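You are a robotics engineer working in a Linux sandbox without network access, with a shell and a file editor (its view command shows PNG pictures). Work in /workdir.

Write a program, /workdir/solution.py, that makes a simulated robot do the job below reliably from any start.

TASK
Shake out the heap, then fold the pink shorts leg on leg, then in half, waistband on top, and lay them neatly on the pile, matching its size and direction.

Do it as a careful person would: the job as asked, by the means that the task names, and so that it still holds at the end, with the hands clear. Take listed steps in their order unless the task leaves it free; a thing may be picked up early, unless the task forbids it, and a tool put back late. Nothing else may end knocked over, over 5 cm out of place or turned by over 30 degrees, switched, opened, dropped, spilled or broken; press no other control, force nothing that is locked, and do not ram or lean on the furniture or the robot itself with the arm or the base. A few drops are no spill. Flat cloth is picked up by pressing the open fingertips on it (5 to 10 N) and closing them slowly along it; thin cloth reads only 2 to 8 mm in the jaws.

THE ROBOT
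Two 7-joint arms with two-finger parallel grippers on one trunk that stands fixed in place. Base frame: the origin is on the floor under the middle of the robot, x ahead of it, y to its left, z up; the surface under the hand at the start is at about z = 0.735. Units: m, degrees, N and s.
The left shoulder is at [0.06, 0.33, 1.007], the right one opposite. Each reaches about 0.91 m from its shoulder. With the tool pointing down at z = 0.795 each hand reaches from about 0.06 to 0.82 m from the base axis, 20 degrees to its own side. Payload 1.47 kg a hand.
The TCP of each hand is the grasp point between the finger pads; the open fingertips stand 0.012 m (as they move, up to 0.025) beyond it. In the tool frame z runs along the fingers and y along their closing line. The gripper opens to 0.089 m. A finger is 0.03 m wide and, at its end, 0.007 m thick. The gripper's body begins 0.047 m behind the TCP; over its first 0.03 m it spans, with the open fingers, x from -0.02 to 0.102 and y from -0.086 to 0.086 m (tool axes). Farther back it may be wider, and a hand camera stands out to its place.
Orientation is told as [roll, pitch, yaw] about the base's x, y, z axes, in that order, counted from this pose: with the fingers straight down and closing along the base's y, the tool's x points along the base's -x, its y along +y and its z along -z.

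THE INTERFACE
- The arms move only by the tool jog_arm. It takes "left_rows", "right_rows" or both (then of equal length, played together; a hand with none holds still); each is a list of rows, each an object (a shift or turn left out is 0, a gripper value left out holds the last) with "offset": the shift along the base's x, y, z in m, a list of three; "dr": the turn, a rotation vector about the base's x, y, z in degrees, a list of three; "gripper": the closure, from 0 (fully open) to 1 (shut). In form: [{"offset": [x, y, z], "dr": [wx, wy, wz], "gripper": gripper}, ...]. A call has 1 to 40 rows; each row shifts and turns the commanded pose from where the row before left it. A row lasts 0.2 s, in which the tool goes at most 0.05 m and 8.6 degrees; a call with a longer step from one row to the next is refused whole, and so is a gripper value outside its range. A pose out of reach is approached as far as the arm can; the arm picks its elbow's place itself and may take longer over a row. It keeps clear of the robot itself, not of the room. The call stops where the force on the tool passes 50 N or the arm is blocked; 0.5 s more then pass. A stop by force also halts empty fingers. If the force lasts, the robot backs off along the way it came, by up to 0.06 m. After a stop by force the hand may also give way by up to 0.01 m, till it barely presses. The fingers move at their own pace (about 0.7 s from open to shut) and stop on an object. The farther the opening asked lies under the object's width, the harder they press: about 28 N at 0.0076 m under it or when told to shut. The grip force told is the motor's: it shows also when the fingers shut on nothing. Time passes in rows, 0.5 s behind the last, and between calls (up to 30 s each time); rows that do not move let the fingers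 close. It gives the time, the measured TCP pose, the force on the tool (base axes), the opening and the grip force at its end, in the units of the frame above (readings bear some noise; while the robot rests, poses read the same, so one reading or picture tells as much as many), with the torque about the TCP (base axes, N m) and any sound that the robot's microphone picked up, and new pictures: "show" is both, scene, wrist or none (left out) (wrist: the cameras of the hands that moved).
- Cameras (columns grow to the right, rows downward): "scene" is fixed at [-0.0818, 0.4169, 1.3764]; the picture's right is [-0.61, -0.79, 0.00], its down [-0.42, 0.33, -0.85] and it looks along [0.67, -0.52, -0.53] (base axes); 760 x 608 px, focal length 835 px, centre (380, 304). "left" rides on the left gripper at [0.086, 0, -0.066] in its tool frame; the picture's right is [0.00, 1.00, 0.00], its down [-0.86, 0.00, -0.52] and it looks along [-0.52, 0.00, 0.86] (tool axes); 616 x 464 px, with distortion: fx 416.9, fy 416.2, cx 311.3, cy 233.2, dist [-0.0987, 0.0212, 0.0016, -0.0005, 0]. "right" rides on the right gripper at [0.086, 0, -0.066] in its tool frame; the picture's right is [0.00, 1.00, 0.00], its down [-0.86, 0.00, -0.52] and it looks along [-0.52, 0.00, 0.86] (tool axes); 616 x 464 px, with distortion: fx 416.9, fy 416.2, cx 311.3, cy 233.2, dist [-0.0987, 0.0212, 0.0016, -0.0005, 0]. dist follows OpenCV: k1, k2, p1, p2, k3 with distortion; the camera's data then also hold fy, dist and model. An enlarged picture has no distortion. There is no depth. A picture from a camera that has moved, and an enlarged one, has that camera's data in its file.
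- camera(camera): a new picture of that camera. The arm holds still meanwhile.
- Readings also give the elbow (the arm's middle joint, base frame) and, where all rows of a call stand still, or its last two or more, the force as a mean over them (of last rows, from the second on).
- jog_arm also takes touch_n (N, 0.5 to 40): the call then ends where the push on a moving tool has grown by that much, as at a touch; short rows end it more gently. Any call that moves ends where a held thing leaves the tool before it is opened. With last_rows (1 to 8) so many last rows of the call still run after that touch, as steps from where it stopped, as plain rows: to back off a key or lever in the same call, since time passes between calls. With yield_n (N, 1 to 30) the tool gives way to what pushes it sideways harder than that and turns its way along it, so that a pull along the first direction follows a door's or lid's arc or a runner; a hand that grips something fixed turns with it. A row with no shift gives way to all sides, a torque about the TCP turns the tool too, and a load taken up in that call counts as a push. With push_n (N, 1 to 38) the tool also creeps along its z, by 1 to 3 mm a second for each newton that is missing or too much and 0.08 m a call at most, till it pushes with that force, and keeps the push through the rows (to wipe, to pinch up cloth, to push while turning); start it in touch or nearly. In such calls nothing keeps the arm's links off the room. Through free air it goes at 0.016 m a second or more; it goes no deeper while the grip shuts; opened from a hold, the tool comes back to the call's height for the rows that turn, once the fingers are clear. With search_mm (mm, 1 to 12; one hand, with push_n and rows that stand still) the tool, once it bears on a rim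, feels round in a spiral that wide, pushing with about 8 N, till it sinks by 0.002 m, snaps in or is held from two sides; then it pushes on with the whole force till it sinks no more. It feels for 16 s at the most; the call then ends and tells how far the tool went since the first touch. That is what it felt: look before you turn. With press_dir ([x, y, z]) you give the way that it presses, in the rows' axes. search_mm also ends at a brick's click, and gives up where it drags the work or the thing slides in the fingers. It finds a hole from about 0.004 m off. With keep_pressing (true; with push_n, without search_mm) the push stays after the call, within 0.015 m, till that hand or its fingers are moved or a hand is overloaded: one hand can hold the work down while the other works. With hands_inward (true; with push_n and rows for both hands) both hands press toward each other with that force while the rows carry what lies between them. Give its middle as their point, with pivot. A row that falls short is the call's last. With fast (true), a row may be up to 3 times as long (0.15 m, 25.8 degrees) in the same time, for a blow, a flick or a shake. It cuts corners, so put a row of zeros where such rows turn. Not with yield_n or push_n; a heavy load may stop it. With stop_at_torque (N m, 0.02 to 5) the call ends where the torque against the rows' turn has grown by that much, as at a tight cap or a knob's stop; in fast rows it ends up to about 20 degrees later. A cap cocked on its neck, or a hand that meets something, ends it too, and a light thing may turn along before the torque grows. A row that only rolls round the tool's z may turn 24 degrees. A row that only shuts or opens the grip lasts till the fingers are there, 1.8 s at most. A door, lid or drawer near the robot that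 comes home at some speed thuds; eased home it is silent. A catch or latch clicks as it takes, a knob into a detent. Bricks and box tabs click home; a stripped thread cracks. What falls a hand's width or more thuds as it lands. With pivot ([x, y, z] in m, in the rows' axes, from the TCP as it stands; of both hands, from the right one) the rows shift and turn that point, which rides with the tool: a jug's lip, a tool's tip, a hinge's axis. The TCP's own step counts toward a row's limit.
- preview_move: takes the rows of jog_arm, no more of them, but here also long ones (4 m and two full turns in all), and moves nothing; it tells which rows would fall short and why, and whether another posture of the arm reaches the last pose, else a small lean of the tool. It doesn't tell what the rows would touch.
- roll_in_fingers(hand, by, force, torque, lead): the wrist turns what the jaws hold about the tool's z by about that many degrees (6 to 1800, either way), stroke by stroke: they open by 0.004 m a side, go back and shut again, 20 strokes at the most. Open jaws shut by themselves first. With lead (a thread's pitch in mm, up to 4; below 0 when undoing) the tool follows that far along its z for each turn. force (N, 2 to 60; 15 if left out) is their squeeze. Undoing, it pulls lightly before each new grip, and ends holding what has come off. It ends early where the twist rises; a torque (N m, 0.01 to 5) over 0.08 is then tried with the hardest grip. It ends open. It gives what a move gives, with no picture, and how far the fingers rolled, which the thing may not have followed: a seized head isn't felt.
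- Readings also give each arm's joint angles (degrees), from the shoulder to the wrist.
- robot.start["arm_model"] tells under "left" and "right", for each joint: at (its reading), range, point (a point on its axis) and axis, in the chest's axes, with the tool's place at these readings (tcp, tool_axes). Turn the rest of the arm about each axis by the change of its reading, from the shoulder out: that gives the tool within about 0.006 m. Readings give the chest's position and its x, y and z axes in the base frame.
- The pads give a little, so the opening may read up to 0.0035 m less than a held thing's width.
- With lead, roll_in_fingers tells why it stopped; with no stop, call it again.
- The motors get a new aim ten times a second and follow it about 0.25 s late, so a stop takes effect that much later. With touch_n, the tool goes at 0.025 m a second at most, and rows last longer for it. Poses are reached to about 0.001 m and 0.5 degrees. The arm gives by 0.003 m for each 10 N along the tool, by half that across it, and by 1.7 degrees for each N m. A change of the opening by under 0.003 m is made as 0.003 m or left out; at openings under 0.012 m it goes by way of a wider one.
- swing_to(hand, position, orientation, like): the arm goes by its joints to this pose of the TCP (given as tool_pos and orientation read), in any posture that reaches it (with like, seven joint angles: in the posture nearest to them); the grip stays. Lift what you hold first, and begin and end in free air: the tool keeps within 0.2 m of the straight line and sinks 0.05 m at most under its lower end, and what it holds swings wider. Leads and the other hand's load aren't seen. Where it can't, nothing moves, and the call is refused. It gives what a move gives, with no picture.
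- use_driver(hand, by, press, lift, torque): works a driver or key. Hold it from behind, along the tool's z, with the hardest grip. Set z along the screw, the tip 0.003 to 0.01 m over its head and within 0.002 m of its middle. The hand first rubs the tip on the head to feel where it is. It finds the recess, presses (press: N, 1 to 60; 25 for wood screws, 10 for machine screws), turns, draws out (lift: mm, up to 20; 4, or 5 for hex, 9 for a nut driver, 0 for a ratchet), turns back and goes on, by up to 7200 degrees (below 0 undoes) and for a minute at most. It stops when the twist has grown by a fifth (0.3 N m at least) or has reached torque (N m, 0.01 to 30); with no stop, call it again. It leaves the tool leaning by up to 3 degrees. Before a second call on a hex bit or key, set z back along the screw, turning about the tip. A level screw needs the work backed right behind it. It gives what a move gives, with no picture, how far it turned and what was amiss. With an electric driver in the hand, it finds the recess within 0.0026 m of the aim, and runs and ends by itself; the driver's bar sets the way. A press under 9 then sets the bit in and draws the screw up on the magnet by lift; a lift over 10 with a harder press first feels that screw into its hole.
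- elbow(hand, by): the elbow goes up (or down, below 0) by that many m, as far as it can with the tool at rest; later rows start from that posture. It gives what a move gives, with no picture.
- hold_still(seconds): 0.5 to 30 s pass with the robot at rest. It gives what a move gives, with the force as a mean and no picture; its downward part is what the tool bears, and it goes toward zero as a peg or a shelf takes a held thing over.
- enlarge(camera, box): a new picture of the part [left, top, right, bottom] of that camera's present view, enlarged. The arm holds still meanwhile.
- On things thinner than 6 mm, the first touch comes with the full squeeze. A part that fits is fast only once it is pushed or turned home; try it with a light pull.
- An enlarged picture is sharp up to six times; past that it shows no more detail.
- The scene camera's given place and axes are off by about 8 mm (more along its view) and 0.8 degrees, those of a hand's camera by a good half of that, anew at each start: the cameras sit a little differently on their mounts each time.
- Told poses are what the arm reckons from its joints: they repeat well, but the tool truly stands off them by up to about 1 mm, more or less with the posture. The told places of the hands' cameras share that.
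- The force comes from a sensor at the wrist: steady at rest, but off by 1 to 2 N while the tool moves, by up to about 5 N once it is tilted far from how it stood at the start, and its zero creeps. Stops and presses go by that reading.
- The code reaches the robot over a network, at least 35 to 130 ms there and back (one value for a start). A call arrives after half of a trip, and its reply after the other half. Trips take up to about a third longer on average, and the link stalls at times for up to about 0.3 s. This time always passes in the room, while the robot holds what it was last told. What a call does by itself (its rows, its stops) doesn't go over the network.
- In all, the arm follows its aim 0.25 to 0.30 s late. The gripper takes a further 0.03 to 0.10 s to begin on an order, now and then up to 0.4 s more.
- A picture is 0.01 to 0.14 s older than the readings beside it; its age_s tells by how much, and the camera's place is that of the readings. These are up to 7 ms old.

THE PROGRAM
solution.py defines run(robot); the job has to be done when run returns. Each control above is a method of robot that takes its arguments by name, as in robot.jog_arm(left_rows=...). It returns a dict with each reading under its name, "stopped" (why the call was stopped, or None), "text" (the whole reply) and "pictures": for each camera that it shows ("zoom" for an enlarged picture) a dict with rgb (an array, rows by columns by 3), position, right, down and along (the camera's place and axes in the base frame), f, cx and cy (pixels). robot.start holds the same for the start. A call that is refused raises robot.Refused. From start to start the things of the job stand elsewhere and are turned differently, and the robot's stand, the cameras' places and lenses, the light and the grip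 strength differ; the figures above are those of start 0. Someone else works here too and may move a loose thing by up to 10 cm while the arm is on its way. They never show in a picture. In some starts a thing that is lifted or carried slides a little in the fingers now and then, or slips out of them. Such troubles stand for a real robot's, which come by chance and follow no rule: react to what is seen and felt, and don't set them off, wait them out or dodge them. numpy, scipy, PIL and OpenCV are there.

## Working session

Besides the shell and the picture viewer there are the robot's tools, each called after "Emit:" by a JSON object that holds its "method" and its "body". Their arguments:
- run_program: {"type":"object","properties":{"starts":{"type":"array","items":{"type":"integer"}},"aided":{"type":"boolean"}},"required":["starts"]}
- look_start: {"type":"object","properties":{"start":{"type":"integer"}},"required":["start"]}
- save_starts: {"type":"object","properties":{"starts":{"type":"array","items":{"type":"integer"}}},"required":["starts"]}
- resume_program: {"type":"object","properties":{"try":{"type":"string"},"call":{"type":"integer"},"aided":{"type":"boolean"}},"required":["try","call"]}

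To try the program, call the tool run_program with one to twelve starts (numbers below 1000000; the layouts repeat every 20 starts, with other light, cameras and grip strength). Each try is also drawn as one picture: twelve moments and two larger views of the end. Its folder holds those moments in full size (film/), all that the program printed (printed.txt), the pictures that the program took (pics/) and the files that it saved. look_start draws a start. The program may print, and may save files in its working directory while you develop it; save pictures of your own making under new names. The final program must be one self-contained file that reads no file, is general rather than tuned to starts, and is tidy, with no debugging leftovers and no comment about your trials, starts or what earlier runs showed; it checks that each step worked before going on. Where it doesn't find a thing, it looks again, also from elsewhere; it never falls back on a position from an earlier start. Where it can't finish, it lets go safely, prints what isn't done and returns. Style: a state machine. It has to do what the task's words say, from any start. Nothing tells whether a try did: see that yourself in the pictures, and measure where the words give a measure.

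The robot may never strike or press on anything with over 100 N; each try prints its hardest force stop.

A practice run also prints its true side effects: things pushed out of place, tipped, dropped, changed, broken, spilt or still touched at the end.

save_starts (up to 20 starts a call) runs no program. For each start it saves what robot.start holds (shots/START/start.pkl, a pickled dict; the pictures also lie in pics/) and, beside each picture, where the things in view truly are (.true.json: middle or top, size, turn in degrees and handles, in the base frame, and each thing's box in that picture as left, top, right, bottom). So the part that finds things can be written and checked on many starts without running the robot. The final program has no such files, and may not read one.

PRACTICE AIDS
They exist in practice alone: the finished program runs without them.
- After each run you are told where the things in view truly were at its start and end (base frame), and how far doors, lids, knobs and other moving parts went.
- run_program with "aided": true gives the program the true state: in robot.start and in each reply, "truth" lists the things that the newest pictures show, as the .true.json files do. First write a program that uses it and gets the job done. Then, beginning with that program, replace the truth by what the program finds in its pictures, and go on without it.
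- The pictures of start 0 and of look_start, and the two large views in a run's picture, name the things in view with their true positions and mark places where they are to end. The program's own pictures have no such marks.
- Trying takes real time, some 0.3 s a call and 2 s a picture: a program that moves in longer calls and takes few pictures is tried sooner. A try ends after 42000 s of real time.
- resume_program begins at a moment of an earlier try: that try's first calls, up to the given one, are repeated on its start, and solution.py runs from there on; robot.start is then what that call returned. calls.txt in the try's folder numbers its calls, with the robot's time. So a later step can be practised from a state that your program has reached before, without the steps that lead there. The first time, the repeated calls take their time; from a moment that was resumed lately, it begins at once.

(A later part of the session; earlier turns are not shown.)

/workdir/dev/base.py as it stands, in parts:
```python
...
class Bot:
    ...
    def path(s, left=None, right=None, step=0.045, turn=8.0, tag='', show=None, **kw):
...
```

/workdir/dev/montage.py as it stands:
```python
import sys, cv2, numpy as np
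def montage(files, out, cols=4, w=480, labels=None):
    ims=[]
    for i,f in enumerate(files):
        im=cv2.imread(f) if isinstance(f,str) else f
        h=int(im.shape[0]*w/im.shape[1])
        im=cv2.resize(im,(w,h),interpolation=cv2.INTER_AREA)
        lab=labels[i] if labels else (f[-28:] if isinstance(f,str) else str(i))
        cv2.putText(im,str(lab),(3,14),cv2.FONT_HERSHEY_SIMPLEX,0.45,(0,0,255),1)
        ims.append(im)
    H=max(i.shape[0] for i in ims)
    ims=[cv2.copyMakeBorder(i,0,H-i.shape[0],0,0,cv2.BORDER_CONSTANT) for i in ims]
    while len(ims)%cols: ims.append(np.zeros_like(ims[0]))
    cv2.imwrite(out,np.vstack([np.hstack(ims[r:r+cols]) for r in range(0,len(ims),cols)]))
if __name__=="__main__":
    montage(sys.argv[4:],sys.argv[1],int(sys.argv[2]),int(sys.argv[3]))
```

```bash
cd /workdir; ls runs/004_start1/pics | tr '\n' ' '; python3 dev/montage.py /tmp/m.jpg 4 480 runs/004_start1/pics/00[1-9]_*.png runs/004_start0/pics/00[1-3]_*.png; for i in 0 1 2 3; do grep -A2 '^#[45]' runs/004_start$i/printed.txt | grep '^    r' ; done
```

```text
000_left.json 000_left.png 000_right.json 000_right.png 000_scene.json 000_scene.png 002_left.json 002_left.png 002_right.json 002_right.png 004_left.json 004_left.png 004_right.json 004_right.png 005_left.json 005_left.png 005_right.json 005_right.png 008_left.json 008_left.png 008_right.json 008_right.png     r [0.5796, -0.1519, 0.9804] [-7.6, -79.7, 7.2] w 0.0889 F [0.2, -0.5, 2.5] q [113, -30, -83, 144, -143, 63, -48]
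    r [0.5777, -0.1486, 0.9822] [-6.9, -79.4, 7.0] w 0.0889 F [-1.6, 0.4, 3.7] q [112, -30, -82, 144, -143, 62, -49]
    r [0.5256, -0.0719, 0.991] [-11.4, -78.6, 41.4] w 0.0888 F [0.0, 2.2, 1.6] q [98, -23, -70, 144, -173, 35, -30]
    r [0.5036, -0.1757, 0.9813] [1.0, -55.3, 4.6] w 0.0888 F [-0.4, 1.3, 1.0] q [61, -26, -42, 149, -108, 24, -74]
    r [0.5175, -0.0672, 0.9773] [-37.8, -73.0, 71.4] w 0.0888 F [0.3, -0.3, -0.2] q [102, -27, -75, 144, -175, 33, -41]
    r [0.516, -0.0666, 0.9782] [-37.4, -72.8, 71.0] w 0.0888 F [0.4, -1.0, -0.5] q [102, -27, -74, 144, -174, 33, -41]
    r [0.5252, -0.0848, 0.9909] [-13.2, -78.3, 43.0] w 0.0888 F [0.0, 0.8, -0.5] q [94, -24, -68, 145, -175, 34, -29]
    r [0.4995, -0.2006, 0.9799] [-0.1, -50.2, 0.3] w 0.0888 F [-0.4, 0.3, -0.2] q [55, -27, -37, 150, -92, 25, -86]
```

View /tmp/m.jpg

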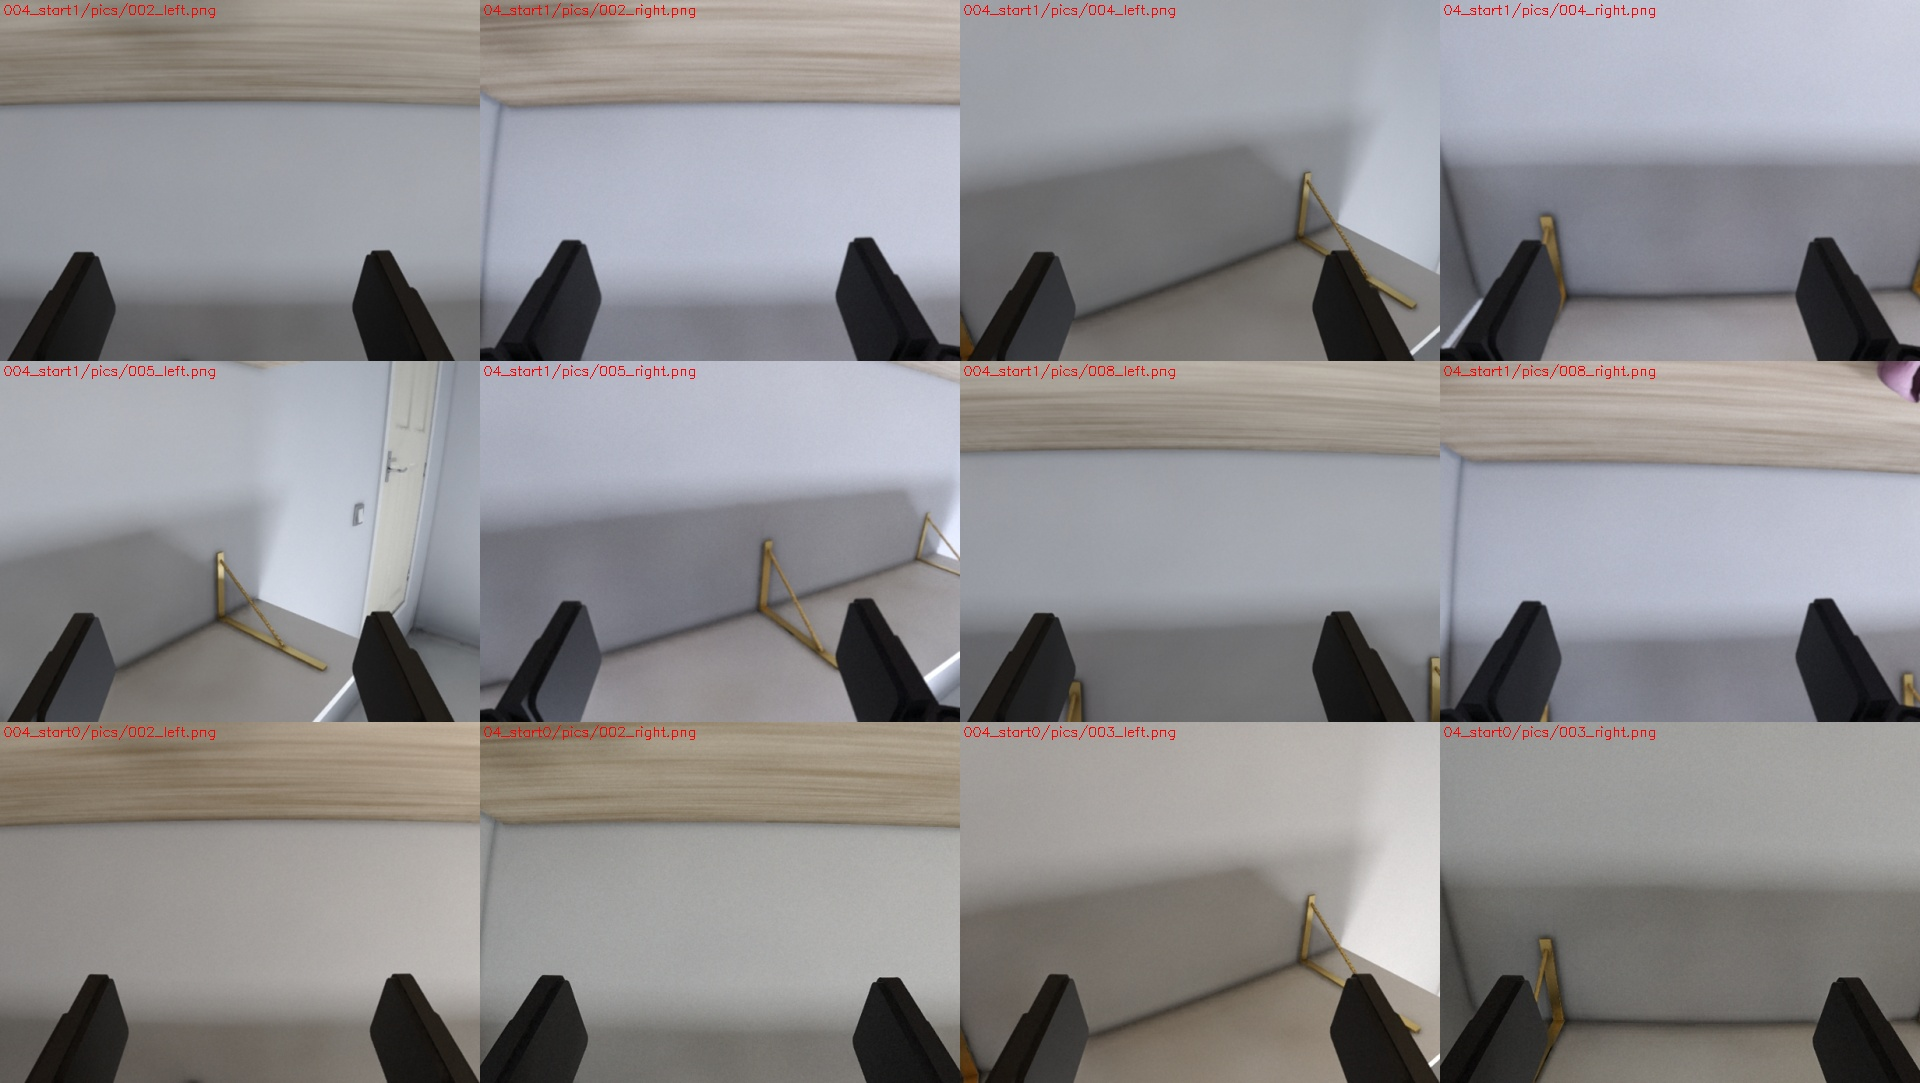

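```bash
cd /workdir; cat > dev/geo.py <<'E'
import json, numpy as np, cv2
def load(path):
    p=json.load(open(path[:-4]+'.json')); p['rgb']=cv2.imread(path)[:,:,::-1].copy(); return p
def K(p): return np.array([[p['f'],0,p['cx']],[0,p.get('fy',p['f']),p['cy']],[0,0,1.]])
def RC(p): return np.column_stack([p['right'],p['down'],p['along']])
def rays(p,uv):
    uv=np.array(uv,float).reshape(-1,1,2)
    n=cv2.undistortPoints(uv,K(p),np.array(p.get('dist',[0]*5),float)).reshape(-1,2)
    return np.c_[n,np.ones(len(n))]@RC(p).T
def hit(p,uv,axis,val):
    d=rays(p,uv); o=np.array(p['position']); return o+d*((val-o[axis])/d[:,axis])[:,None]
def proj(p,X):
    c=(np.array(X,float).reshape(-1,3)-p['position'])@RC(p)
    return cv2.projectPoints(c,np.zeros(3),np.zeros(3),K(p),np.array(p.get('dist',[0]*5),float))[0].reshape(-1,2)
E
cat > dev/kin.py <<'E'
import pickle, numpy as np
from scipy.spatial.transform import Rotation as Rot
S=pickle.load(open('/workdir/shots/0/start.pkl','rb')); M=S['arm_model']
def fk(h,q):
    m=M[h]; R=np.eye(3); t=np.array([0,0,1.007]); pts=[]
    for p,a,q0,qi in zip(m['point'],m['axis'],m['at'],q):
        p=np.array(p); a=np.array(a)/np.linalg.norm(a)
        pts.append(R@p+t)
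        r=Rot.from_rotvec(a*np.radians(qi-q0)).as_matrix()
        t=R@(p-r@p)+t; R=R@r
    return np.array(pts), R@np.array(m['tcp'])+t, R@np.array(m['tool_axes']).T
E
cd dev; python3 - <<'E'
from geo import *; from kin import *
np.set_printoptions(precision=3,suppress=True)
s=616/480
for st in (0,1):
  r=f'../runs/004_start{st}/pics/'
  p=load(r+'002_right.png'); print('back edge',hit(p,np.array([[240,101],[20,104]])*s,2,0.735))
  p=load(r+'002_left.png'); print('back edge',hit(p,np.array([[240,101]])*s,2,0.735))
r='../runs/004_start1/pics/'
W=0.89
p=load(r+'004_right.png'); print('shelf',hit(p,np.array([[300,295],[106,216],[124,296]])*s,0,W))
p=load(r+'004_left.png'); a=hit(p,np.array([[340,236],[347,172],[200,285]])*s,0,W); print(a); print(hit(p,np.array([[455,304],[475,300]])*s,2,a[0,2]))
p=load(r+'005_left.png'); a=hit(p,np.array([[220,617-361],[220,551-361]])*s,0,W); print(a); print(hit(p,np.array([[325,667-361],[318,715-361],[350,682-361]])*s,2,a[0,2]))
p=load(r+'005_right.png'); a=hit(p,np.array([[283,608-361],[288,541-361]])*s,0,W); print(a)
p=load('../runs/003_start0/pics/007_right.png'); print(hit(p,[[38,22],[600,8],[55,300]],2,0.735))
for h,q in (('right',[15.3, 40.3, -31.2, 24.8, 31.8, 145.2, -169.9]),('right',[113, -30, -83, 144, -143, 63, -48]),('right',[98, -23, -70, 144, -173, 35, -30]),('right',[61, -26, -42, 149, -108, 24, -74]),('right',[51, -26, -35, 150, -82, 24, -97]),('left',[162.3, -42.2, -117.7, 25.9, -38.5, 143.9, -166.1])):
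    pts,t,R=fk(h,q); print(q,'elbow',pts[3],'wrist',pts[5],pts[6],'tcp',t)
E
```

```text
back edge [[ 0.996 -0.153  0.735]
 [ 0.99  -0.54   0.735]]
back edge [[0.996 0.414 0.735]]
back edge [[ 0.992 -0.155  0.735]
 [ 0.988 -0.543  0.735]]
back edge [[0.99  0.414 0.735]]
shelf [[ 0.89  -0.059  1.242]
 [ 0.89  -0.333  1.107]
 [ 0.89  -0.328  1.245]]
[[0.89  0.919 1.231]
 [0.89  0.917 1.098]
 [0.89  0.624 1.229]]
[[0.662 0.922 1.231]
 [0.649 0.956 1.231]]
[[0.89  0.942 1.244]
 [0.89  0.944 1.104]]
[[0.656 0.947 1.244]
 [0.613 0.854 1.244]
 [0.61  0.941 1.244]]
[[0.89  0.245 1.254]
 [0.89  0.241 1.113]]
[[ 0.192 -0.536  0.735]
 [ 0.19   0.228  0.735]
 [ 0.551 -0.537  0.735]]
[15.3, 40.3, -31.2, 24.8, 31.8, 145.2, -169.9] elbow [ 0.283 -0.297  1.201] wrist [ 0.553 -0.262  1.423] [ 0.574 -0.242  1.303] tcp [ 0.504 -0.23   1.171]
[113, -30, -83, 144, -143, 63, -48] elbow [ 0.163 -0.439  1.264] wrist [ 0.348 -0.205  1.08 ] [ 0.436 -0.149  1.013] tcp [ 0.583 -0.151  0.987]
[98, -23, -70, 144, -173, 35, -30] elbow [ 0.122 -0.42   1.284] wrist [ 0.344 -0.214  1.106] [ 0.397 -0.143  1.02 ] tcp [ 0.525 -0.07   0.99 ]
[61, -26, -42, 149, -108, 24, -74] elbow [ 0.046 -0.429  1.287] wrist [ 0.32  -0.268  1.139] [ 0.381 -0.188  1.068] tcp [ 0.504 -0.176  0.983]
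[51, -26, -35, 150, -82, 24, -97] elbow [ 0.027 -0.419  1.289] wrist [ 0.315 -0.28   1.143] [ 0.391 -0.205  1.082] tcp [ 0.499 -0.206  0.979]
[162.3, -42.2, -117.7, 25.9, -38.5, 143.9, -166.1] elbow [0.279 0.351 1.208] wrist [0.545 0.362 1.436] [0.577 0.344 1.318] tcp [0.52  0.344 1.18 ]
```

View /workdir/runs/004_start2/film.png

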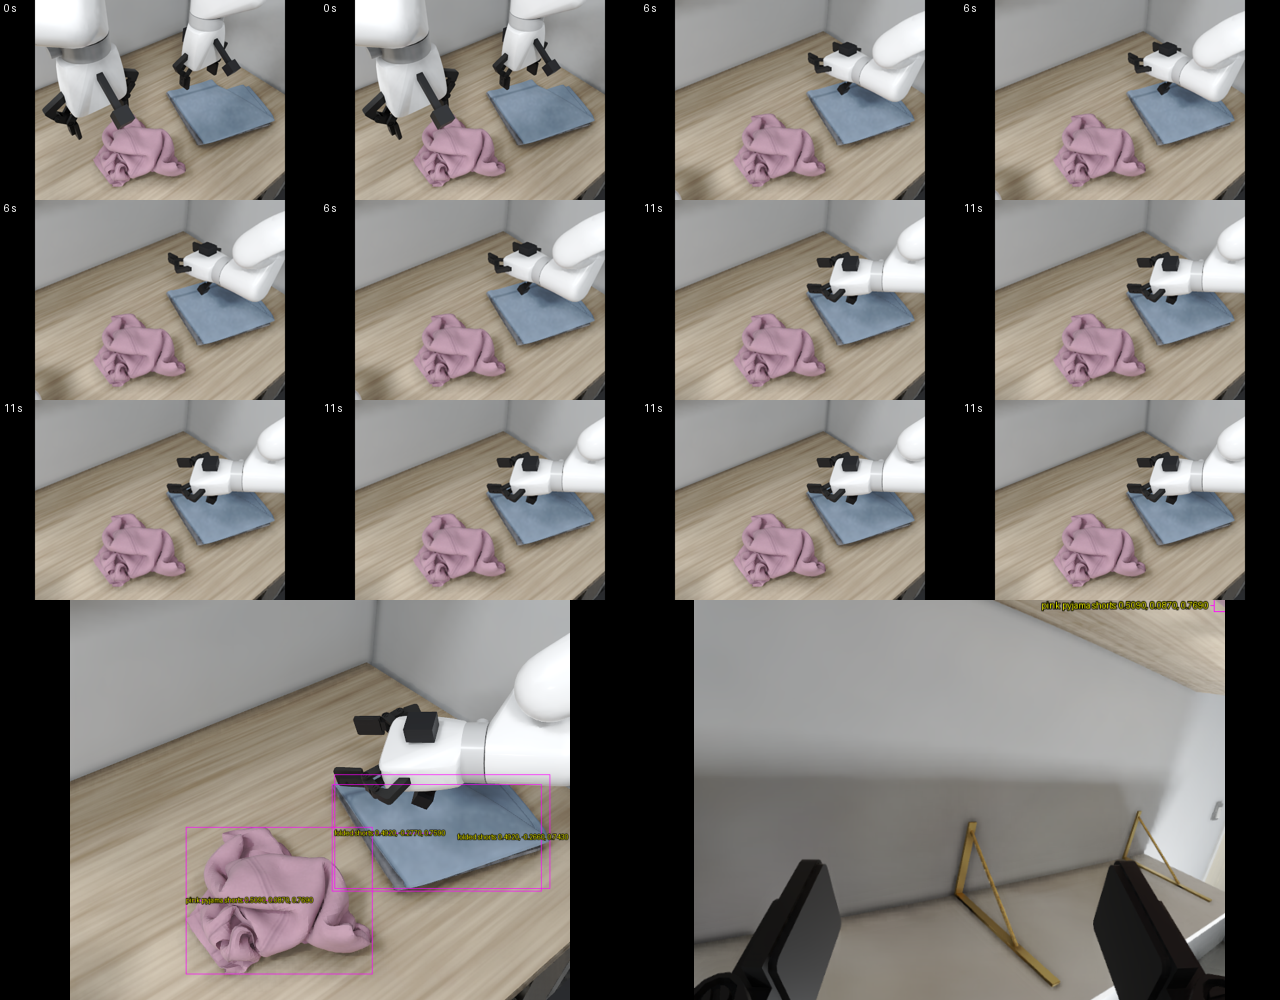

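```bash
cd /workdir; cat > dev/base.py <<'E'
import os, time, json, pickle
import numpy as np
import cv2
from scipy.spatial.transform import Rotation as Rot

R0 = np.diag([-1.0, 1.0, -1.0])
TABLE = 0.735
L, R = 'left', 'right'
def A(*v): return np.array(v, float)
def unit(v): v = np.array(v, float); return v / (np.linalg.norm(v) + 1e-12)
def rpy(r=0, p=0, y=0): return Rot.from_euler('xyz', [r, p, y], degrees=True).as_matrix() @ R0
def P(x, y, z, yaw=180, tx=0, ty=0): return A(x, y, z, yaw, tx, ty)
def rot_of(q): return (Rot.from_rotvec([q[5], -q[4], 0], degrees=True) * Rot.from_euler('z', q[3], degrees=True)).as_matrix() @ R0
def pose_of(p, M, near):
    z = M[:, 2]; t = np.degrees(np.arccos(np.clip(-z[2], -1, 1))) * unit(z[:2])
    Y = Rot.from_rotvec([t[1], -t[0], 0], degrees=True).as_matrix().T @ M @ R0
    yaw = np.degrees(np.arctan2(Y[1, 0], Y[0, 0]))
    return A(*p, near + (yaw - near + 180) % 360 - 180, *t)
CAM_P = A(0.086, 0, -0.066)
CAM_R = np.column_stack([A(0, 1, 0), A(-0.8563, 0, -0.5165), A(-0.5165, 0, 0.8563)])
def cam_pose(pos, along, down, near):
    along = unit(along); down = np.array(down, float); down = unit(down - along * (down @ along))
    M = np.column_stack([np.cross(down, along), down, along]) @ CAM_R.T
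    return pose_of(np.array(pos, float) - M @ CAM_P, M, near)
def tip(w):
    s = (0.0355 - (0.089 - w) / 2) / 0.055
    return 0.012 + 0.055 * (np.sqrt(1 - s * s) - 0.764)
def K(p): return np.array([[p['f'], 0, p['cx']], [0, p.get('fy', p['f']), p['cy']], [0, 0, 1.]])
def RC(p): return np.column_stack([p['right'], p['down'], p['along']])
def rays(p, uv):
    n = cv2.undistortPoints(np.array(uv, float).reshape(-1, 1, 2), K(p), np.array(p.get('dist', [0] * 5), float)).reshape(-1, 2)
    return np.c_[n, np.ones(len(n))] @ RC(p).T
def hit(p, uv, val=TABLE, axis=2):
    d = rays(p, uv); o = np.array(p['position']); return o + d * ((val - o[axis]) / d[:, axis])[:, None]
def proj(p, X):
    c = (np.array(X, float).reshape(-1, 3) - p['position']) @ RC(p)
    x, y = c[:, 0] / np.maximum(c[:, 2], 1e-3), c[:, 1] / np.maximum(c[:, 2], 1e-3)
    k1, k2, p1, p2, _ = p.get('dist', [0] * 5); r = x * x + y * y; k = 1 + k1 * r + k2 * r * r
    return np.c_[p['cx'] + p['f'] * (x * k + 2 * p1 * x * y + p2 * (r + 2 * x * x)), p['cy'] + p.get('fy', p['f']) * (y * k + 2 * p2 * x * y + p1 * (r + 2 * y * y))]
def pink(rgb):
    f = cv2.GaussianBlur(rgb, (0, 0), 0.8).astype(np.float32) + 4
    return ((np.log(f[..., 2] / f[..., 1]) + 0.6 * np.log(f[..., 0] / f[..., 1]) > 0.15) & (f[..., 0] > 0.97 * f[..., 2]) & (f[..., 0] > 40) & (f[..., 0] > 1.1 * f[..., 1])).astype(np.uint8)

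class Bot:
    def __init__(s, robot):
        s.r = robot; s.last = dict(robot.start); s.t0 = time.time(); s.n = 0; s.truth = None; s.k = 0
        s.f = open('log.txt', 'a', buffering=1); os.makedirs('my', exist_ok=True)
        s.start = int(os.getcwd().split('start')[-1].split('_')[0]) if 'start' in os.getcwd() else -1
        s.yaw = {L: s.last['left_joint angles'][6] + 160, R: -s.last['right_joint angles'][6] - 160}
        s.note(robot.start)
    def log(s, *a): print(*a, file=s.f)
    def pos(s, h): return np.array(s.last[h + '_tool_pos'], float)
    def rot(s, h): return rpy(*s.last[h + '_orientation'])
    def pose(s, h): return pose_of(s.pos(h), s.rot(h), s.yaw[h])
    def width(s, h): return s.last[h + '_grip_width']
    def force(s, h): return np.array(s.last[h + '_wrist_force'], float)
    def note(s, res):
        for th in res.get('truth') or []:
            if 'pink' in th.get('name', ''):
                s.truth = th; s.log('    truth', th['own_corners'], th['neck'], th['lies_open'], th['top_z'])
    def take(s, res, tag=''):
        s.last.update(res); s.n += 1; D = s.last
        s.log('#%d %s t=%.1f real=%.0f' % (s.n, tag, D['t'], time.time() - s.t0), 'STOP ' + str(res['stopped'])[:110] if res.get('stopped') else '')
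        for h in (L, R):
            s.log('   ', h[0], D[h + '_tool_pos'], s.pose(h)[3:].round().astype(int).tolist(), 'w', D[h + '_grip_width'], 'F', D[h + '_wrist_force'], 'q', [int(q) for q in D[h + '_joint angles']], 'e', np.round(D[h + '_elbow'], 2).tolist())
        for line in res['text'].split('\n'):
            if ': [' not in line and not line.startswith(('t:', 'left_', 'right_', 'stop', 'truth', 'pictures')): s.log('    !', line[:200])
        s.note(res)
        for cam, p in (res.get('pictures') or {}).items(): s.save(p, tag + '_' + cam)
        return res
    def save(s, p, tag):
        name = 'my/%03d_%s' % (s.n, tag.replace(' ', '-'))
        cv2.imwrite(name + '.png', p['rgb'][:, :, ::-1])
        d = {k: np.array(v).tolist() for k, v in p.items() if k != 'rgb'}
        d['truth'] = s.truth; d['hands'] = {h: s.pose(h).tolist() + [s.width(h)] for h in (L, R)}
        json.dump(d, open(name + '.json', 'w'))
    def jog(s, tag='', **kw): return s.take(s.r.jog_arm(**kw), tag)
    def play(s, tracks, grips=None, tag='', show=None, **kw):
        rows = {}; fast = False
        for h, tr in tracks.items():
            p, M = s.pos(h), s.rot(h); out = []
            for i, q in enumerate(tr):
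                Q = rot_of(q); w = Rot.from_matrix(Q @ M.T).as_rotvec(degrees=True); d = q[:3] - p
                row = {'offset': d.round(5).tolist(), 'dr': w.round(3).tolist()}
                fast |= bool(np.linalg.norm(d) > 0.0499 or np.linalg.norm(w) > 8.55)
                if grips and h in grips and grips[h][i] is not None: row['gripper'] = float(grips[h][i])
                out.append(row); p, M = q[:3], Q
            rows[h + '_rows'] = out
        N = len(out)
        if fast: kw['fast'] = True
        for i in range(0, N, 40):
            k2 = dict(kw)
            if show and i + 40 >= N: k2['show'] = show
            for h, tr in tracks.items(): s.yaw[h] = tr[min(i + 39, N - 1)][3]
            res = s.jog(tag, **{k: v[i:i + 40] for k, v in rows.items()}, **k2)
            if res.get('stopped'): break
        return res
    def path(s, left=None, right=None, step=0.048, g=None, **kw):
        ways = {h: [s.pose(h)] + list(w) for h, w in ((L, left), (R, right)) if w is not None}
        m = len(next(iter(ways.values()))) - 1
        steps = step if isinstance(step, (list, tuple)) else [step] * m
        tracks = {h: [] for h in ways}
        for i in range(m):
            turn = 8.2 if steps[i] < 0.05 else min(24, steps[i] * 220)
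            n = 1
            for w in ways.values():
                d = w[i + 1] - w[i]
                n = max(n, int(np.ceil(np.linalg.norm(d[:3]) / steps[i])), int(np.ceil(np.linalg.norm(d[3:]) / turn)))
            for h, w in ways.items(): tracks[h] += [w[i] + (w[i + 1] - w[i]) * (k + 1) / n for k in range(n)]
        grips = {h: [v] * len(tracks[h]) for h, v in (g or {}).items()}
        return s.play(tracks, grips, **kw)
    def go(s, h, *way, g=None, **kw): return s.path(**{h: way}, g=None if g is None else {h: g}, **kw)
    def up(s, h, dz, dx=0, dy=0): return s.pose(h) + A(dx, dy, dz, 0, 0, 0)
    def grip(s, hs, g, **kw): return s.jog('grip', **{h + '_rows': [{'gripper': g}] for h in ([hs] if isinstance(hs, str) else hs)}, **kw)
    def pic(s, cam, tag='pic', box=None):
        res = s.r.camera(camera=cam) if box is None else s.r.enlarge(camera=cam, box=[int(v) for v in box])
        s.n += 1; s.log('#%d pic %s real=%.0f' % (s.n, cam, time.time() - s.t0)); s.note(res)
        p = next(iter(res['pictures'].values())); s.save(p, tag + '_' + cam)
        return p
    def pinch(s, h, xy, yaw, w=0.045, z0=0.86, push=7, floor=TABLE, step=0.1, tag='pinch'):
        g = 1 - w / 0.089
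        s.go(h, P(*xy, z0, yaw), P(*xy, floor + tip(w) + 0.012, yaw), g=g, step=[step, 0.04], tag=tag + 'A')
        s.go(h, P(*xy, floor + tip(w) - 0.004, yaw), step=0.005, touch_n=4, tag=tag + 'B')
        rows = [{'gripper': float(v)} for v in np.linspace(g, 1, 6)] + [{'gripper': 1.0}]
        return s.jog(tag + 'C', **{h + '_rows': rows}, push_n=push)
def top(h, x, y, z): return cam_pose([x, y, z], [0, 0, -1], [-1, 0, 0], 180 if h == L else -180)
E
cat > dev/e3.py <<'E'
def flat_exp(b):
    b.path(left=[P(0.42, 0.33, 1.05, 90), top(L, 0.5, 0.25, 1.2)], right=[P(0.42, -0.15, 1.05, -90), top(R, 0.48, -0.25, 1.25)], step=0.1, show='wrist', tag='look')
    b.pic(L, 'z', [308, 100, 600, 320]); b.pic(R, 'z', [130, 80, 490, 350])
    c = np.array(b.truth['own_corners'])
    b.pinch(L, c[3, :2] + A(0.01, -0.022), 190)
    b.go(L, b.up(L, 0.06), P(0.45, 0.42, 0.9, 180), step=0.06, show='both', tag='pull')
    b.go(R, top(R, 0.5, 0.05, 1.2), step=0.1, show='wrist', tag='look')
    c = np.array(b.truth['own_corners']); n = np.array(b.truth['neck'])
    d = unit((n - c[2])[:2])
    b.pinch(R, c[2, :2] + d * 0.012, -180 + (np.degrees(np.arctan2(d[1], d[0])) % 180 - 90))
    b.go(R, b.up(R, 0.1), show='both', tag='got')
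    b.path(left=[P(0.45, 0.42, 1.0), P(0.45, 0.42, 1.3, 180, 30)], right=[P(0.45, 0.1, 1.0, -180), P(0.45, 0.08, 1.3, -180, 30, 15)], step=0.08, show='both', tag='lift')
    for k in range(2):
        a, c = b.pose(L), b.pose(R)
        dd = [A(-0.06, 0, -0.05, 0, 0, 0), A(0, 0, 0, 0, 0, 0)] * 3
        b.play({L: [a + d for d in dd], R: [c + d for d in dd]}, show='both', tag='shake')
        b.path(left=[b.up(L, 0, 0, 0.015)], right=[b.up(R, 0, 0, -0.0)], tag='taut')
    y = b.pos(L)[1]
    b.path(left=[P(0.5, y, 1.25, 180, 45), P(0.68, y, 1.1, 180, 45), P(0.6, y, 0.98, 180, 30), P(0.27, y, 0.775, 180, 0)],
           right=[P(0.5, 0.08, 1.25, -180, 45, 20), P(0.68, 0.08, 1.1, -180, 45, 20), P(0.6, 0.08, 0.98, -180, 30, 15), P(0.27, 0.08, 0.775, -180, 0)], step=[0.06, 0.12, 0.08, 0.06], show='both', tag='lay')
    b.grip([L, R], 0.4)
    b.path(left=[b.up(L, 0.1), top(L, 0.5, 0.27, 1.42)], right=[b.up(R, 0.1), P(0.4, -0.2, 1.1, -180)], step=[0.05, 0.1], g={L: 0.4}, show='both', tag='flat')
    b.grip(L, 0, show='wrist')
    for box in ([90, 40, 310, 220], [300, 40, 520, 220], [90, 210, 310, 390], [300, 210, 520, 390]): b.pic(L, 'z', box)

def hang_exp(b, var):
    b.path(left=[P(0.42, 0.33, 1.05, 90), top(L, 0.5, 0.12, 1.2)], right=[P(0.42, -0.15, 1.05, -90), top(R, 0.48, -0.25, 1.25)], step=0.1, show='wrist', tag='look')
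    p = b.last['pictures'][L]
    b.pic(L, 'z', [160, 110, 460, 340])
    m = pink(p['rgb']); m = cv2.morphologyEx(m, cv2.MORPH_OPEN, np.ones((7, 7)))
    X = hit(p, np.argwhere(m)[:, ::-1], 0.75)[:, :2]
    d = unit([[0, 1], [-1, 0.3], [1, 0.3]][var]); e = X[np.argmax(X @ d)] - d * 0.02
    ang = np.degrees(np.arctan2(d[1], d[0]))
    b.pinch(L, e, 180 + ang % 180 - 90)
    for rnd in range(2):
        b.go(L, b.up(L, 0.08), P(0.44, 0.25, 1.15, 180, 20), P(0.44, 0.25, 1.5, 180, 60), step=[0.05, 0.1, 0.1], show='scene', tag='lift')
        a = b.pose(L)
        if rnd == 0:
            b.go(R, cam_pose([0.42, -0.3, 1.2], [0.03, 1, -0.3], [0, 0, -1], -270), step=0.1, show='wrist', tag='side')
        b.play({L: [a + A(0, 0, d, 0, 0, 0) for d in [-0.12, 0, -0.12, 0, -0.12, 0]]}, tag='shake')
        b.pic(R, 'side')
        b.go(L, P(0.45, 0.12, 1.35, 180, 50), P(0.45, 0.72, 0.8, 180, 0), step=0.07, show='scene', tag='lay')
        b.go(R, top(R, 0.42, 0.1, 1.2), step=0.1, show='wrist', tag='tip')
        if rnd == 0:
            b.grip(L, 0)
            b.path(left=[b.up(L, 0.1), top(L, 0.5, 0.42, 1.42)], right=[b.pose(R), cam_pose([0.42, -0.3, 1.2], [0.03, 1, -0.3], [0, 0, -1], -270)], step=0.1, show='wrist', tag='strip')
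            p = b.last['pictures'][L]; h = L
        else:
            p = b.last['pictures'][R]; h = R
        m = pink(p['rgb']); m = cv2.morphologyEx(m, cv2.MORPH_OPEN, np.ones((5, 5)))
        X = hit(p, np.argwhere(m)[:, ::-1], 0.74)[:, :2]
        e = X[np.argmin(X[:, 1])]; d = unit(X[np.linalg.norm(X - e, axis=1) < 0.06].mean(0) - e)
        u = proj(p, [*(e + d * 0.07), 0.74])[0]
        u = np.clip(u, [100, 75], [516, 389])
        b.pic(h, 'z', [u[0] - 100, u[1] - 75, u[0] + 100, u[1] + 75])
        ang = np.degrees(np.arctan2(d[1], d[0]))
        b.pinch(h, e + d * 0.022, (180 if h == L else -180) + ang % 180 - 90)
    b.path(left=[P(0.45, 0.65, 0.95), P(0.45, 0.65, 1.2, 180, 20)], right=[P(0.45, 0.1, 0.95, -180), P(0.45, 0.05, 1.2, -180, 20, 15)], step=0.08, show='both', tag='both')
    b.path(left=[b.up(L, 0, 0, 0.12)], step=0.005, touch_n=4, show='scene', tag='taut')
    y = b.pos(L)[1]
    b.path(left=[P(0.62, y, 1.0, 180, 40), P(0.3, y, 0.78, 180, 0)], right=[P(0.62, 0.07, 1.0, -180, 40, 20), P(0.3, 0.07, 0.78, -180, 0)], step=0.07, show='both', tag='lay')
    b.grip([L, R], 0.4)
    b.path(left=[b.up(L, 0.1), top(L, 0.5, 0.38, 1.42)], right=[b.up(R, 0.1), P(0.4, -0.2, 1.1, -180)], step=[0.05, 0.1], g={L: 0}, show='both', tag='flat')

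def run(robot):
    b = Bot(robot)
    if b.start in (0,): flat_exp(b)
    else: hang_exp(b, {11: 1, 1: 0, 2: 1, 3: 2, 7: 0, 10: 1, 12: 2}[b.start])
E
cat dev/base.py dev/e3.py > solution.py
cat > dev/mock.py <<'E'
"""Offline stand-in: kinematics only, to catch coding slips and check reach/clearance."""
import sys, pickle, json, numpy as np, os
sys.path.insert(0,'/workdir/dev')
from scipy.spatial.transform import Rotation as Rot
from kin import M
R0=np.diag([-1.,1,-1])
def fkj(h,q):
    m=M[h]; R=np.eye(3); t=np.array([0,0,1.007]); pts=[]; ax=[]
    for p,a,q0,qi in zip(m['point'],m['axis'],m['at'],q):
        p=np.array(p); a=np.array(a)/np.linalg.norm(a); pts.append(R@p+t); ax.append(R@a)
        th=np.radians(qi-q0); Kx=np.array([[0,-a[2],a[1]],[a[2],0,-a[0]],[-a[1],a[0],0]]); r=np.eye(3)+np.sin(th)*Kx+(1-np.cos(th))*Kx@Kx
        t=R@(p-r@p)+t; R=R@r
    return np.array(pts),np.array(ax),R@np.array(m['tcp'])+t,R@np.array(m['tool_axes']).T
def ik(h,q,p,Q,it=40):
    q=np.array(q,float); lo,hi=np.array(M[h]['range']).T
    for _ in range(it):
        pts,ax,t,R=fkj(h,q); e=np.r_[p-t,0.3*Rot.from_matrix(Q@R.T).as_rotvec()]
        if np.linalg.norm(e)<2e-4: break
        J=np.vstack([np.cross(ax,t-pts).T,0.3*ax.T]); dq=np.degrees(J.T@np.linalg.solve(J@J.T+4e-4*np.eye(6),e))
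        q=np.clip(q+dq*min(1,10/np.abs(dq).max()),lo,hi)
    return q,np.linalg.norm(e),pts
class Mock:
    class Refused(Exception): pass
    def __init__(s,st):
        s.start=pickle.load(open(f'/workdir/shots/{st}/start.pkl','rb')); s.start['truth']=json.load(open(f'/workdir/shots/{st}/pics/000_scene.true.json'))['things']
        s.d=dict(s.start); s.n=0
        s.p={h:np.array(s.d[h+'_tool_pos']) for h in ('left','right')}; s.R={h:Rot.from_euler('xyz',s.d[h+'_orientation'],degrees=True).as_matrix()@R0 for h in s.p}; s.q={h:s.d[h+'_joint angles'] for h in s.p}
    def jog_arm(s,left_rows=None,right_rows=None,fast=False,show=None,**kw):
        s.n+=1; bad={}
        for h,rows in (('left',left_rows),('right',right_rows)):
            if rows is None: continue
            assert 1<=len(rows)<=40
            for i,r in enumerate(rows):
                d=np.array(r.get('offset',[0,0,0])); w=np.array(r.get('dr',[0,0,0])); k=3 if fast else 1
                assert np.linalg.norm(d)<=0.05*k and np.linalg.norm(w)<=8.6*k,(s.n,r)
                s.p[h]=s.p[h]+d; s.R[h]=Rot.from_rotvec(w,degrees=True).as_matrix()@s.R[h]
                s.q[h],e,pts=ik(h,s.q[h],s.p[h],s.R[h])
                if e>0.003: bad[h+' reach']=(i,round(e,3),s.p[h].round(2),s.q[h].round())
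                for x in (pts[5],pts[6],pts[5]+(pts[6]-pts[5])@s.R[h][:,:2]@s.R[h][:,:2].T,s.p[h]+s.R[h]@[0.086,0,-0.066]):
                    if np.hypot(max(0.62-x[0],0),max(1.33-x[2],x[2]-1.37,0))<0.075: bad[h+' shelf']=(i,x.round(2))
                if pts[3][1]<-0.40: bad[h+' elbow']=(i,pts[3].round(2))
                if 'gripper' in r: s.d[h+'_grip_width']=max(0.004,0.089*(1-r['gripper']))
            s.d[h+'_tool_pos']=s.p[h].round(4).tolist(); s.d[h+'_orientation']=Rot.from_matrix(s.R[h]@R0).as_euler('xyz',degrees=True).round(1).tolist(); s.d[h+'_joint angles']=list(s.q[h]); s.d[h+'_elbow']=pts[3].tolist()
        s.d['t']+=0.5+0.2*len(left_rows or right_rows)
        if bad: print(s.n,bad)
        r=dict(s.d); r['text']=''; r['pictures']={c:s.pict(c) for c in ('left','right')} if show else {}
        return r
    def pict(s,c):
        p=dict(s.start['pictures'][c]); im=np.full((464,616,3),(190,170,140),np.uint8); im[200:260,250:360]=(190,130,160); p['rgb']=im
        if c!='scene':
            C=s.R[c]@np.column_stack([[0,1,0],[-0.8563,0,-0.5165],[-0.5165,0,0.8563]]); p.update(position=s.p[c]+s.R[c]@[0.086,0,-0.066],right=C[:,0],down=C[:,1],along=C[:,2])
        return p
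    def camera(s,camera): s.n+=1; return {'pictures':{camera:s.pict(camera)},'text':''}
    def enlarge(s,camera,box): s.n+=1; return {'pictures':{'zoom':s.pict(camera)},'text':''}
if __name__=='__main__':
    src=open('/workdir/solution.py').read()
    for st in sys.argv[1:]:
        os.makedirs(f'/tmp/mock_start{st}',exist_ok=True); os.chdir(f'/tmp/mock_start{st}'); os.system('rm -rf log.txt my')
        g={}; exec(compile(src,'solution.py','exec'),g); m=Mock(int(st)%20); g['run'](m); print('start',st,'t',m.d['t'],'calls',m.n)
E
python3 dev/mock.py 0 1
```

```text
9 {'right reach': (5, np.float64(0.004), array([0.61, 0.15, 0.77]), array([41., 79.,  1., 23., -1., 78., 83.]))}
10 {'right reach': (3, np.float64(0.004), array([0.61, 0.15, 0.75]), array([41., 80.,  0., 23., -0., 76., 83.]))}
11 {'right reach': (6, np.float64(0.004), array([0.61, 0.15, 0.75]), array([41., 80.,  0., 23., -0., 76., 83.]))}
12 {'right reach': (2, np.float64(0.009), array([0.61, 0.15, 0.85]), array([41., 72.,  0., 23., -0., 84., 83.]))}
18 {'left shelf': (2, array([0.6 , 0.45, 1.28])), 'right shelf': (2, array([0.61, 0.05, 1.28]))}
start 0 t 29.9 calls 25
7 {'right elbow': (6, array([ 0.03, -0.62,  1.08]))}
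11 {'right elbow': (3, array([-0.01, -0.43,  1.28]))}
13 {'right elbow': (7, array([ 0.02, -0.6 ,  1.13]))}
22 {'right elbow': (3, array([-0.02, -0.41,  1.28]))}
start 1 t 54.2 calls 31
```

```bash
cd /workdir; python3 - <<'E'
s=open('dev/e3.py').read()
s=s.replace("""    b.pinch(L, c[3, :2] + A(0.01, -0.022), 190)
    b.go(L, b.up(L, 0.06), P(0.45, 0.42, 0.9, 180), step=0.06, show='both', tag='pull')
    b.go(R, top(R, 0.5, 0.05, 1.2), step=0.1, show='wrist', tag='look')
""","""    b.go(L, P(0.45, 0.5, 1.0), step=0.1)
    b.pinch(R, c[3, :2] + A(0.01, -0.018), -170)
    b.go(R, b.up(R, 0.06), P(0.35, 0.0, 0.9, -180), step=0.06, show='both', tag='pull')
    b.go(L, top(L, 0.55, 0.25, 1.15), step=0.1, show='wrist', tag='look')
""").replace("""b.pinch(R, c[2, :2] + d * 0.012, -180 +""","b.pinch(L, c[2, :2] + d * 0.012, 180 +").replace("b.go(R, b.up(R, 0.1), show='both', tag='got')","b.go(L, b.up(L, 0.1), show='both', tag='got')")
s=s.replace("cam_pose([0.42, -0.3, 1.2], [0.03, 1, -0.3], [0, 0, -1], -270)","P(0.52, -0.17, 1.12, -260, -3, 33)")
s=s.replace("[P(0.5, y, 1.25, 180, 45), P(0.68, y, 1.1, 180, 45), P(0.6, y, 0.98, 180, 30)","[P(0.5, y, 1.22, 180, 45), P(0.68, y, 1.03, 180, 50), P(0.6, y, 0.95, 180, 30)").replace("[P(0.5, 0.08, 1.25, -180, 45, 20), P(0.68, 0.08, 1.1, -180, 45, 20), P(0.6, 0.08, 0.98, -180, 30, 15)","[P(0.5, 0.08, 1.22, -180, 45, 20), P(0.68, 0.08, 1.03, -180, 50, 20), P(0.6, 0.08, 0.95, -180, 30, 15)")
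open('dev/e3.py','w').write(s)
E
cat dev/base.py dev/e3.py > solution.py; python3 dev/mock.py 0 1
```

```text
start 0 t 31.8 calls 26
start 1 t 52.8 calls 31
```

Emit:
{"method": "run_program", "body": {"starts": [0,11,1,2,3,7,10,12], "aided": true}}

```text
start 0: the program ran to its end; ended at 54 s after 26 calls; force stops 0; side effects: none; picture: runs/005_start0/film.png
truly, at the start (base frame, m): pink pyjama shorts middle [0.497, 0.094, 0.768], its own corners (two of the hem, then the upper outer ends) [[0.487, 0.048, 0.736], [0.616, 0.057, 0.736], [0.615, 0.162, 0.74], [0.467, 0.187, 0.737]], the middle of its top edge [0.573, 0.114, 0.736], 18% lying open; folded shorts middle [0.432, -0.254, 0.759], turned -88.0 degrees; folded shorts middle [0.424, -0.255, 0.743], turned -91.0 degrees
truly, at the end (base frame, m): pink pyjama shorts middle [0.385, 0.439, 0.758], its own corners (two of the hem, then the upper outer ends) [[0.357, 0.311, 0.737], [0.281, 0.531, 0.737], [0.261, 0.451, 0.757], [0.528, 0.516, 0.739]], the middle of its top edge [0.442, 0.448, 0.778], 23% lying open; folded shorts middle [0.432, -0.254, 0.759], turned -88.0 degrees; folded shorts middle [0.424, -0.255, 0.743], turned -91.0 degrees

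start 11: the program ran to its end; ended at 69 s after 31 calls; force stops 0; side effects: none; picture: runs/005_start11/film.png
truly, at the start (base frame, m): pink pyjama shorts middle [0.497, 0.094, 0.768], its own corners (two of the hem, then the upper outer ends) [[0.487, 0.048, 0.736], [0.616, 0.057, 0.736], [0.615, 0.162, 0.74], [0.467, 0.187, 0.737]], the middle of its top edge [0.573, 0.114, 0.736], 18% lying open; folded shorts middle [0.466, -0.314, 0.759], turned -87.0 degrees; folded shorts middle [0.458, -0.315, 0.743], turned -89.0 degrees
truly, at the end (base frame, m): pink pyjama shorts middle [0.367, 0.331, 0.744], its own corners (two of the hem, then the upper outer ends) [[0.335, 0.242, 0.736], [0.288, 0.691, 0.748], [0.52, 0.306, 0.745], [0.295, 0.066, 0.737]], the middle of its top edge [0.396, 0.166, 0.744], 45% lying open; folded shorts middle [0.466, -0.314, 0.759], turned -87.0 degrees; folded shorts middle [0.458, -0.315, 0.743], turned -89.0 degrees

start 1: the program ran to its end; ended at 74 s after 31 calls; force stops 0; side effects: none; picture: runs/005_start1/film.png
truly, at the start (base frame, m): pink pyjama shorts middle [0.509, 0.087, 0.769], its own corners (two of the hem, then the upper outer ends) [[0.465, 0.066, 0.736], [0.577, 0.055, 0.736], [0.587, 0.049, 0.761], [0.47, 0.049, 0.757]], the middle of its top edge [0.592, 0.088, 0.779], 18% lying open; folded shorts middle [0.455, -0.206, 0.759], turned -77.0 degrees; folded shorts middle [0.45, -0.201, 0.743], turned -80.0 degrees
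truly, at the end (base frame, m): pink pyjama shorts middle [0.367, 0.44, 0.745], its own corners (two of the hem, then the upper outer ends) [[0.485, 0.533, 0.736], [0.315, 0.071, 0.748], [0.512, 0.423, 0.749], [0.323, 0.573, 0.769]], the middle of its top edge [0.406, 0.571, 0.741], 47% lying open; folded shorts middle [0.455, -0.21, 0.759], turned -78.0 degrees; folded shorts middle [0.45, -0.201, 0.743], turned -80.0 degrees

start 2: the program ran to its end; ended at 68 s after 31 calls; force stops 0; side effects: none; picture: runs/005_start2/film.png
truly, at the start (base frame, m): pink pyjama shorts middle [0.509, 0.087, 0.769], its own corners (two of the hem, then the upper outer ends) [[0.465, 0.066, 0.736], [0.577, 0.055, 0.736], [0.587, 0.05, 0.761], [0.47, 0.049, 0.757]], the middle of its top edge [0.592, 0.088, 0.779], 18% lying open; folded shorts middle [0.492, -0.277, 0.759], turned -104.0 degrees; folded shorts middle [0.492, -0.266, 0.743], turned -107.0 degrees
truly, at the end (base frame, m): pink pyjama shorts middle [0.384, 0.332, 0.748], its own corners (two of the hem, then the upper outer ends) [[0.302, 0.272, 0.736], [0.291, 0.69, 0.746], [0.473, 0.279, 0.783], [0.341, 0.086, 0.746]], the middle of its top edge [0.372, 0.15, 0.754], 46% lying open; folded shorts middle [0.492, -0.277, 0.759], turned -104.0 degrees; folded shorts middle [0.492, -0.266, 0.743], turned -107.0 degrees

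start 3: the program ran to its end; ended at 66 s after 31 calls; force stops 0; side effects: none; picture: runs/005_start3/film.png
truly, at the start (base frame, m): pink pyjama shorts middle [0.509, 0.087, 0.769], its own corners (two of the hem, then the upper outer ends) [[0.465, 0.066, 0.736], [0.577, 0.055, 0.736], [0.587, 0.049, 0.761], [0.47, 0.049, 0.757]], the middle of its top edge [0.592, 0.088, 0.779], 18% lying open; folded shorts middle [0.485, -0.289, 0.759], turned -95.0 degrees; folded shorts middle [0.477, -0.284, 0.743], turned -97.0 degrees
truly, at the end (base frame, m): pink pyjama shorts middle [0.378, 0.361, 0.743], its own corners (two of the hem, then the upper outer ends) [[0.377, 0.622, 0.76], [0.493, 0.269, 0.736], [0.287, 0.074, 0.737], [0.415, 0.376, 0.737]], the middle of its top edge [0.325, 0.216, 0.737], 61% lying open; folded shorts middle [0.485, -0.289, 0.759], turned -95.0 degrees; folded shorts middle [0.477, -0.284, 0.743], turned -97.0 degrees

start 7: the program ran to its end; ended at 66 s after 31 calls; force stops 0; side effects: none; picture: runs/005_start7/film.png
truly, at the start (base frame, m): pink pyjama shorts middle [0.527, 0.113, 0.769], its own corners (two of the hem, then the upper outer ends) [[0.571, 0.134, 0.736], [0.459, 0.145, 0.736], [0.449, 0.151, 0.761], [0.566, 0.151, 0.757]], the middle of its top edge [0.443, 0.112, 0.779], 18% lying open; folded shorts middle [0.504, -0.226, 0.759], turned -89.0 degrees; folded shorts middle [0.496, -0.228, 0.743], turned -92.0 degrees
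truly, at the end (base frame, m): pink pyjama shorts middle [0.417, 0.343, 0.746], its own corners (two of the hem, then the upper outer ends) [[0.336, 0.127, 0.736], [0.309, 0.67, 0.75], [0.469, 0.41, 0.738], [0.495, 0.228, 0.736]], the middle of its top edge [0.592, 0.308, 0.752], 57% lying open; folded shorts middle [0.504, -0.226, 0.759], turned -89.0 degrees; folded shorts middle [0.496, -0.228, 0.743], turned -92.0 degrees

start 10: the program ran to its end; ended at 77 s after 31 calls; force stops 0; side effects: none; picture: runs/005_start10/film.png
truly, at the start (base frame, m): pink pyjama shorts middle [0.527, 0.113, 0.769], its own corners (two of the hem, then the upper outer ends) [[0.571, 0.134, 0.736], [0.459, 0.145, 0.736], [0.449, 0.151, 0.761], [0.566, 0.151, 0.757]], the middle of its top edge [0.443, 0.112, 0.779], 18% lying open; folded shorts middle [0.518, -0.271, 0.759], turned -81.0 degrees; folded shorts middle [0.512, -0.268, 0.743], turned -84.0 degrees
truly, at the end (base frame, m): pink pyjama shorts middle [0.392, 0.317, 0.747], its own corners (two of the hem, then the upper outer ends) [[0.292, 0.665, 0.747], [0.388, 0.279, 0.736], [0.342, 0.132, 0.736], [0.415, 0.244, 0.74]], the middle of its top edge [0.294, 0.102, 0.737], 53% lying open; folded shorts middle [0.518, -0.271, 0.759], turned -81.0 degrees; folded shorts middle [0.512, -0.268, 0.743], turned -84.0 degrees

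start 12: the program ran to its end; ended at 67 s after 31 calls; force stops 0; side effects: none; picture: runs/005_start12/film.png
truly, at the start (base frame, m): pink pyjama shorts middle [0.527, 0.113, 0.769], its own corners (two of the hem, then the upper outer ends) [[0.571, 0.134, 0.736], [0.458, 0.145, 0.736], [0.449, 0.151, 0.761], [0.566, 0.152, 0.757]], the middle of its top edge [0.443, 0.113, 0.779], 18% lying open; folded shorts middle [0.458, -0.308, 0.759], turned -82.0 degrees; folded shorts middle [0.451, -0.306, 0.743], turned -85.0 degrees
truly, at the end (base frame, m): pink pyjama shorts middle [0.404, 0.41, 0.745], its own corners (two of the hem, then the upper outer ends) [[0.316, 0.052, 0.744], [0.35, 0.623, 0.749], [0.55, 0.618, 0.74], [0.468, 0.267, 0.739]], the middle of its top edge [0.504, 0.456, 0.736], 55% lying open; folded shorts middle [0.458, -0.308, 0.759], turned -82.0 degrees; folded shorts middle [0.451, -0.306, 0.743], turned -85.0 degrees
```

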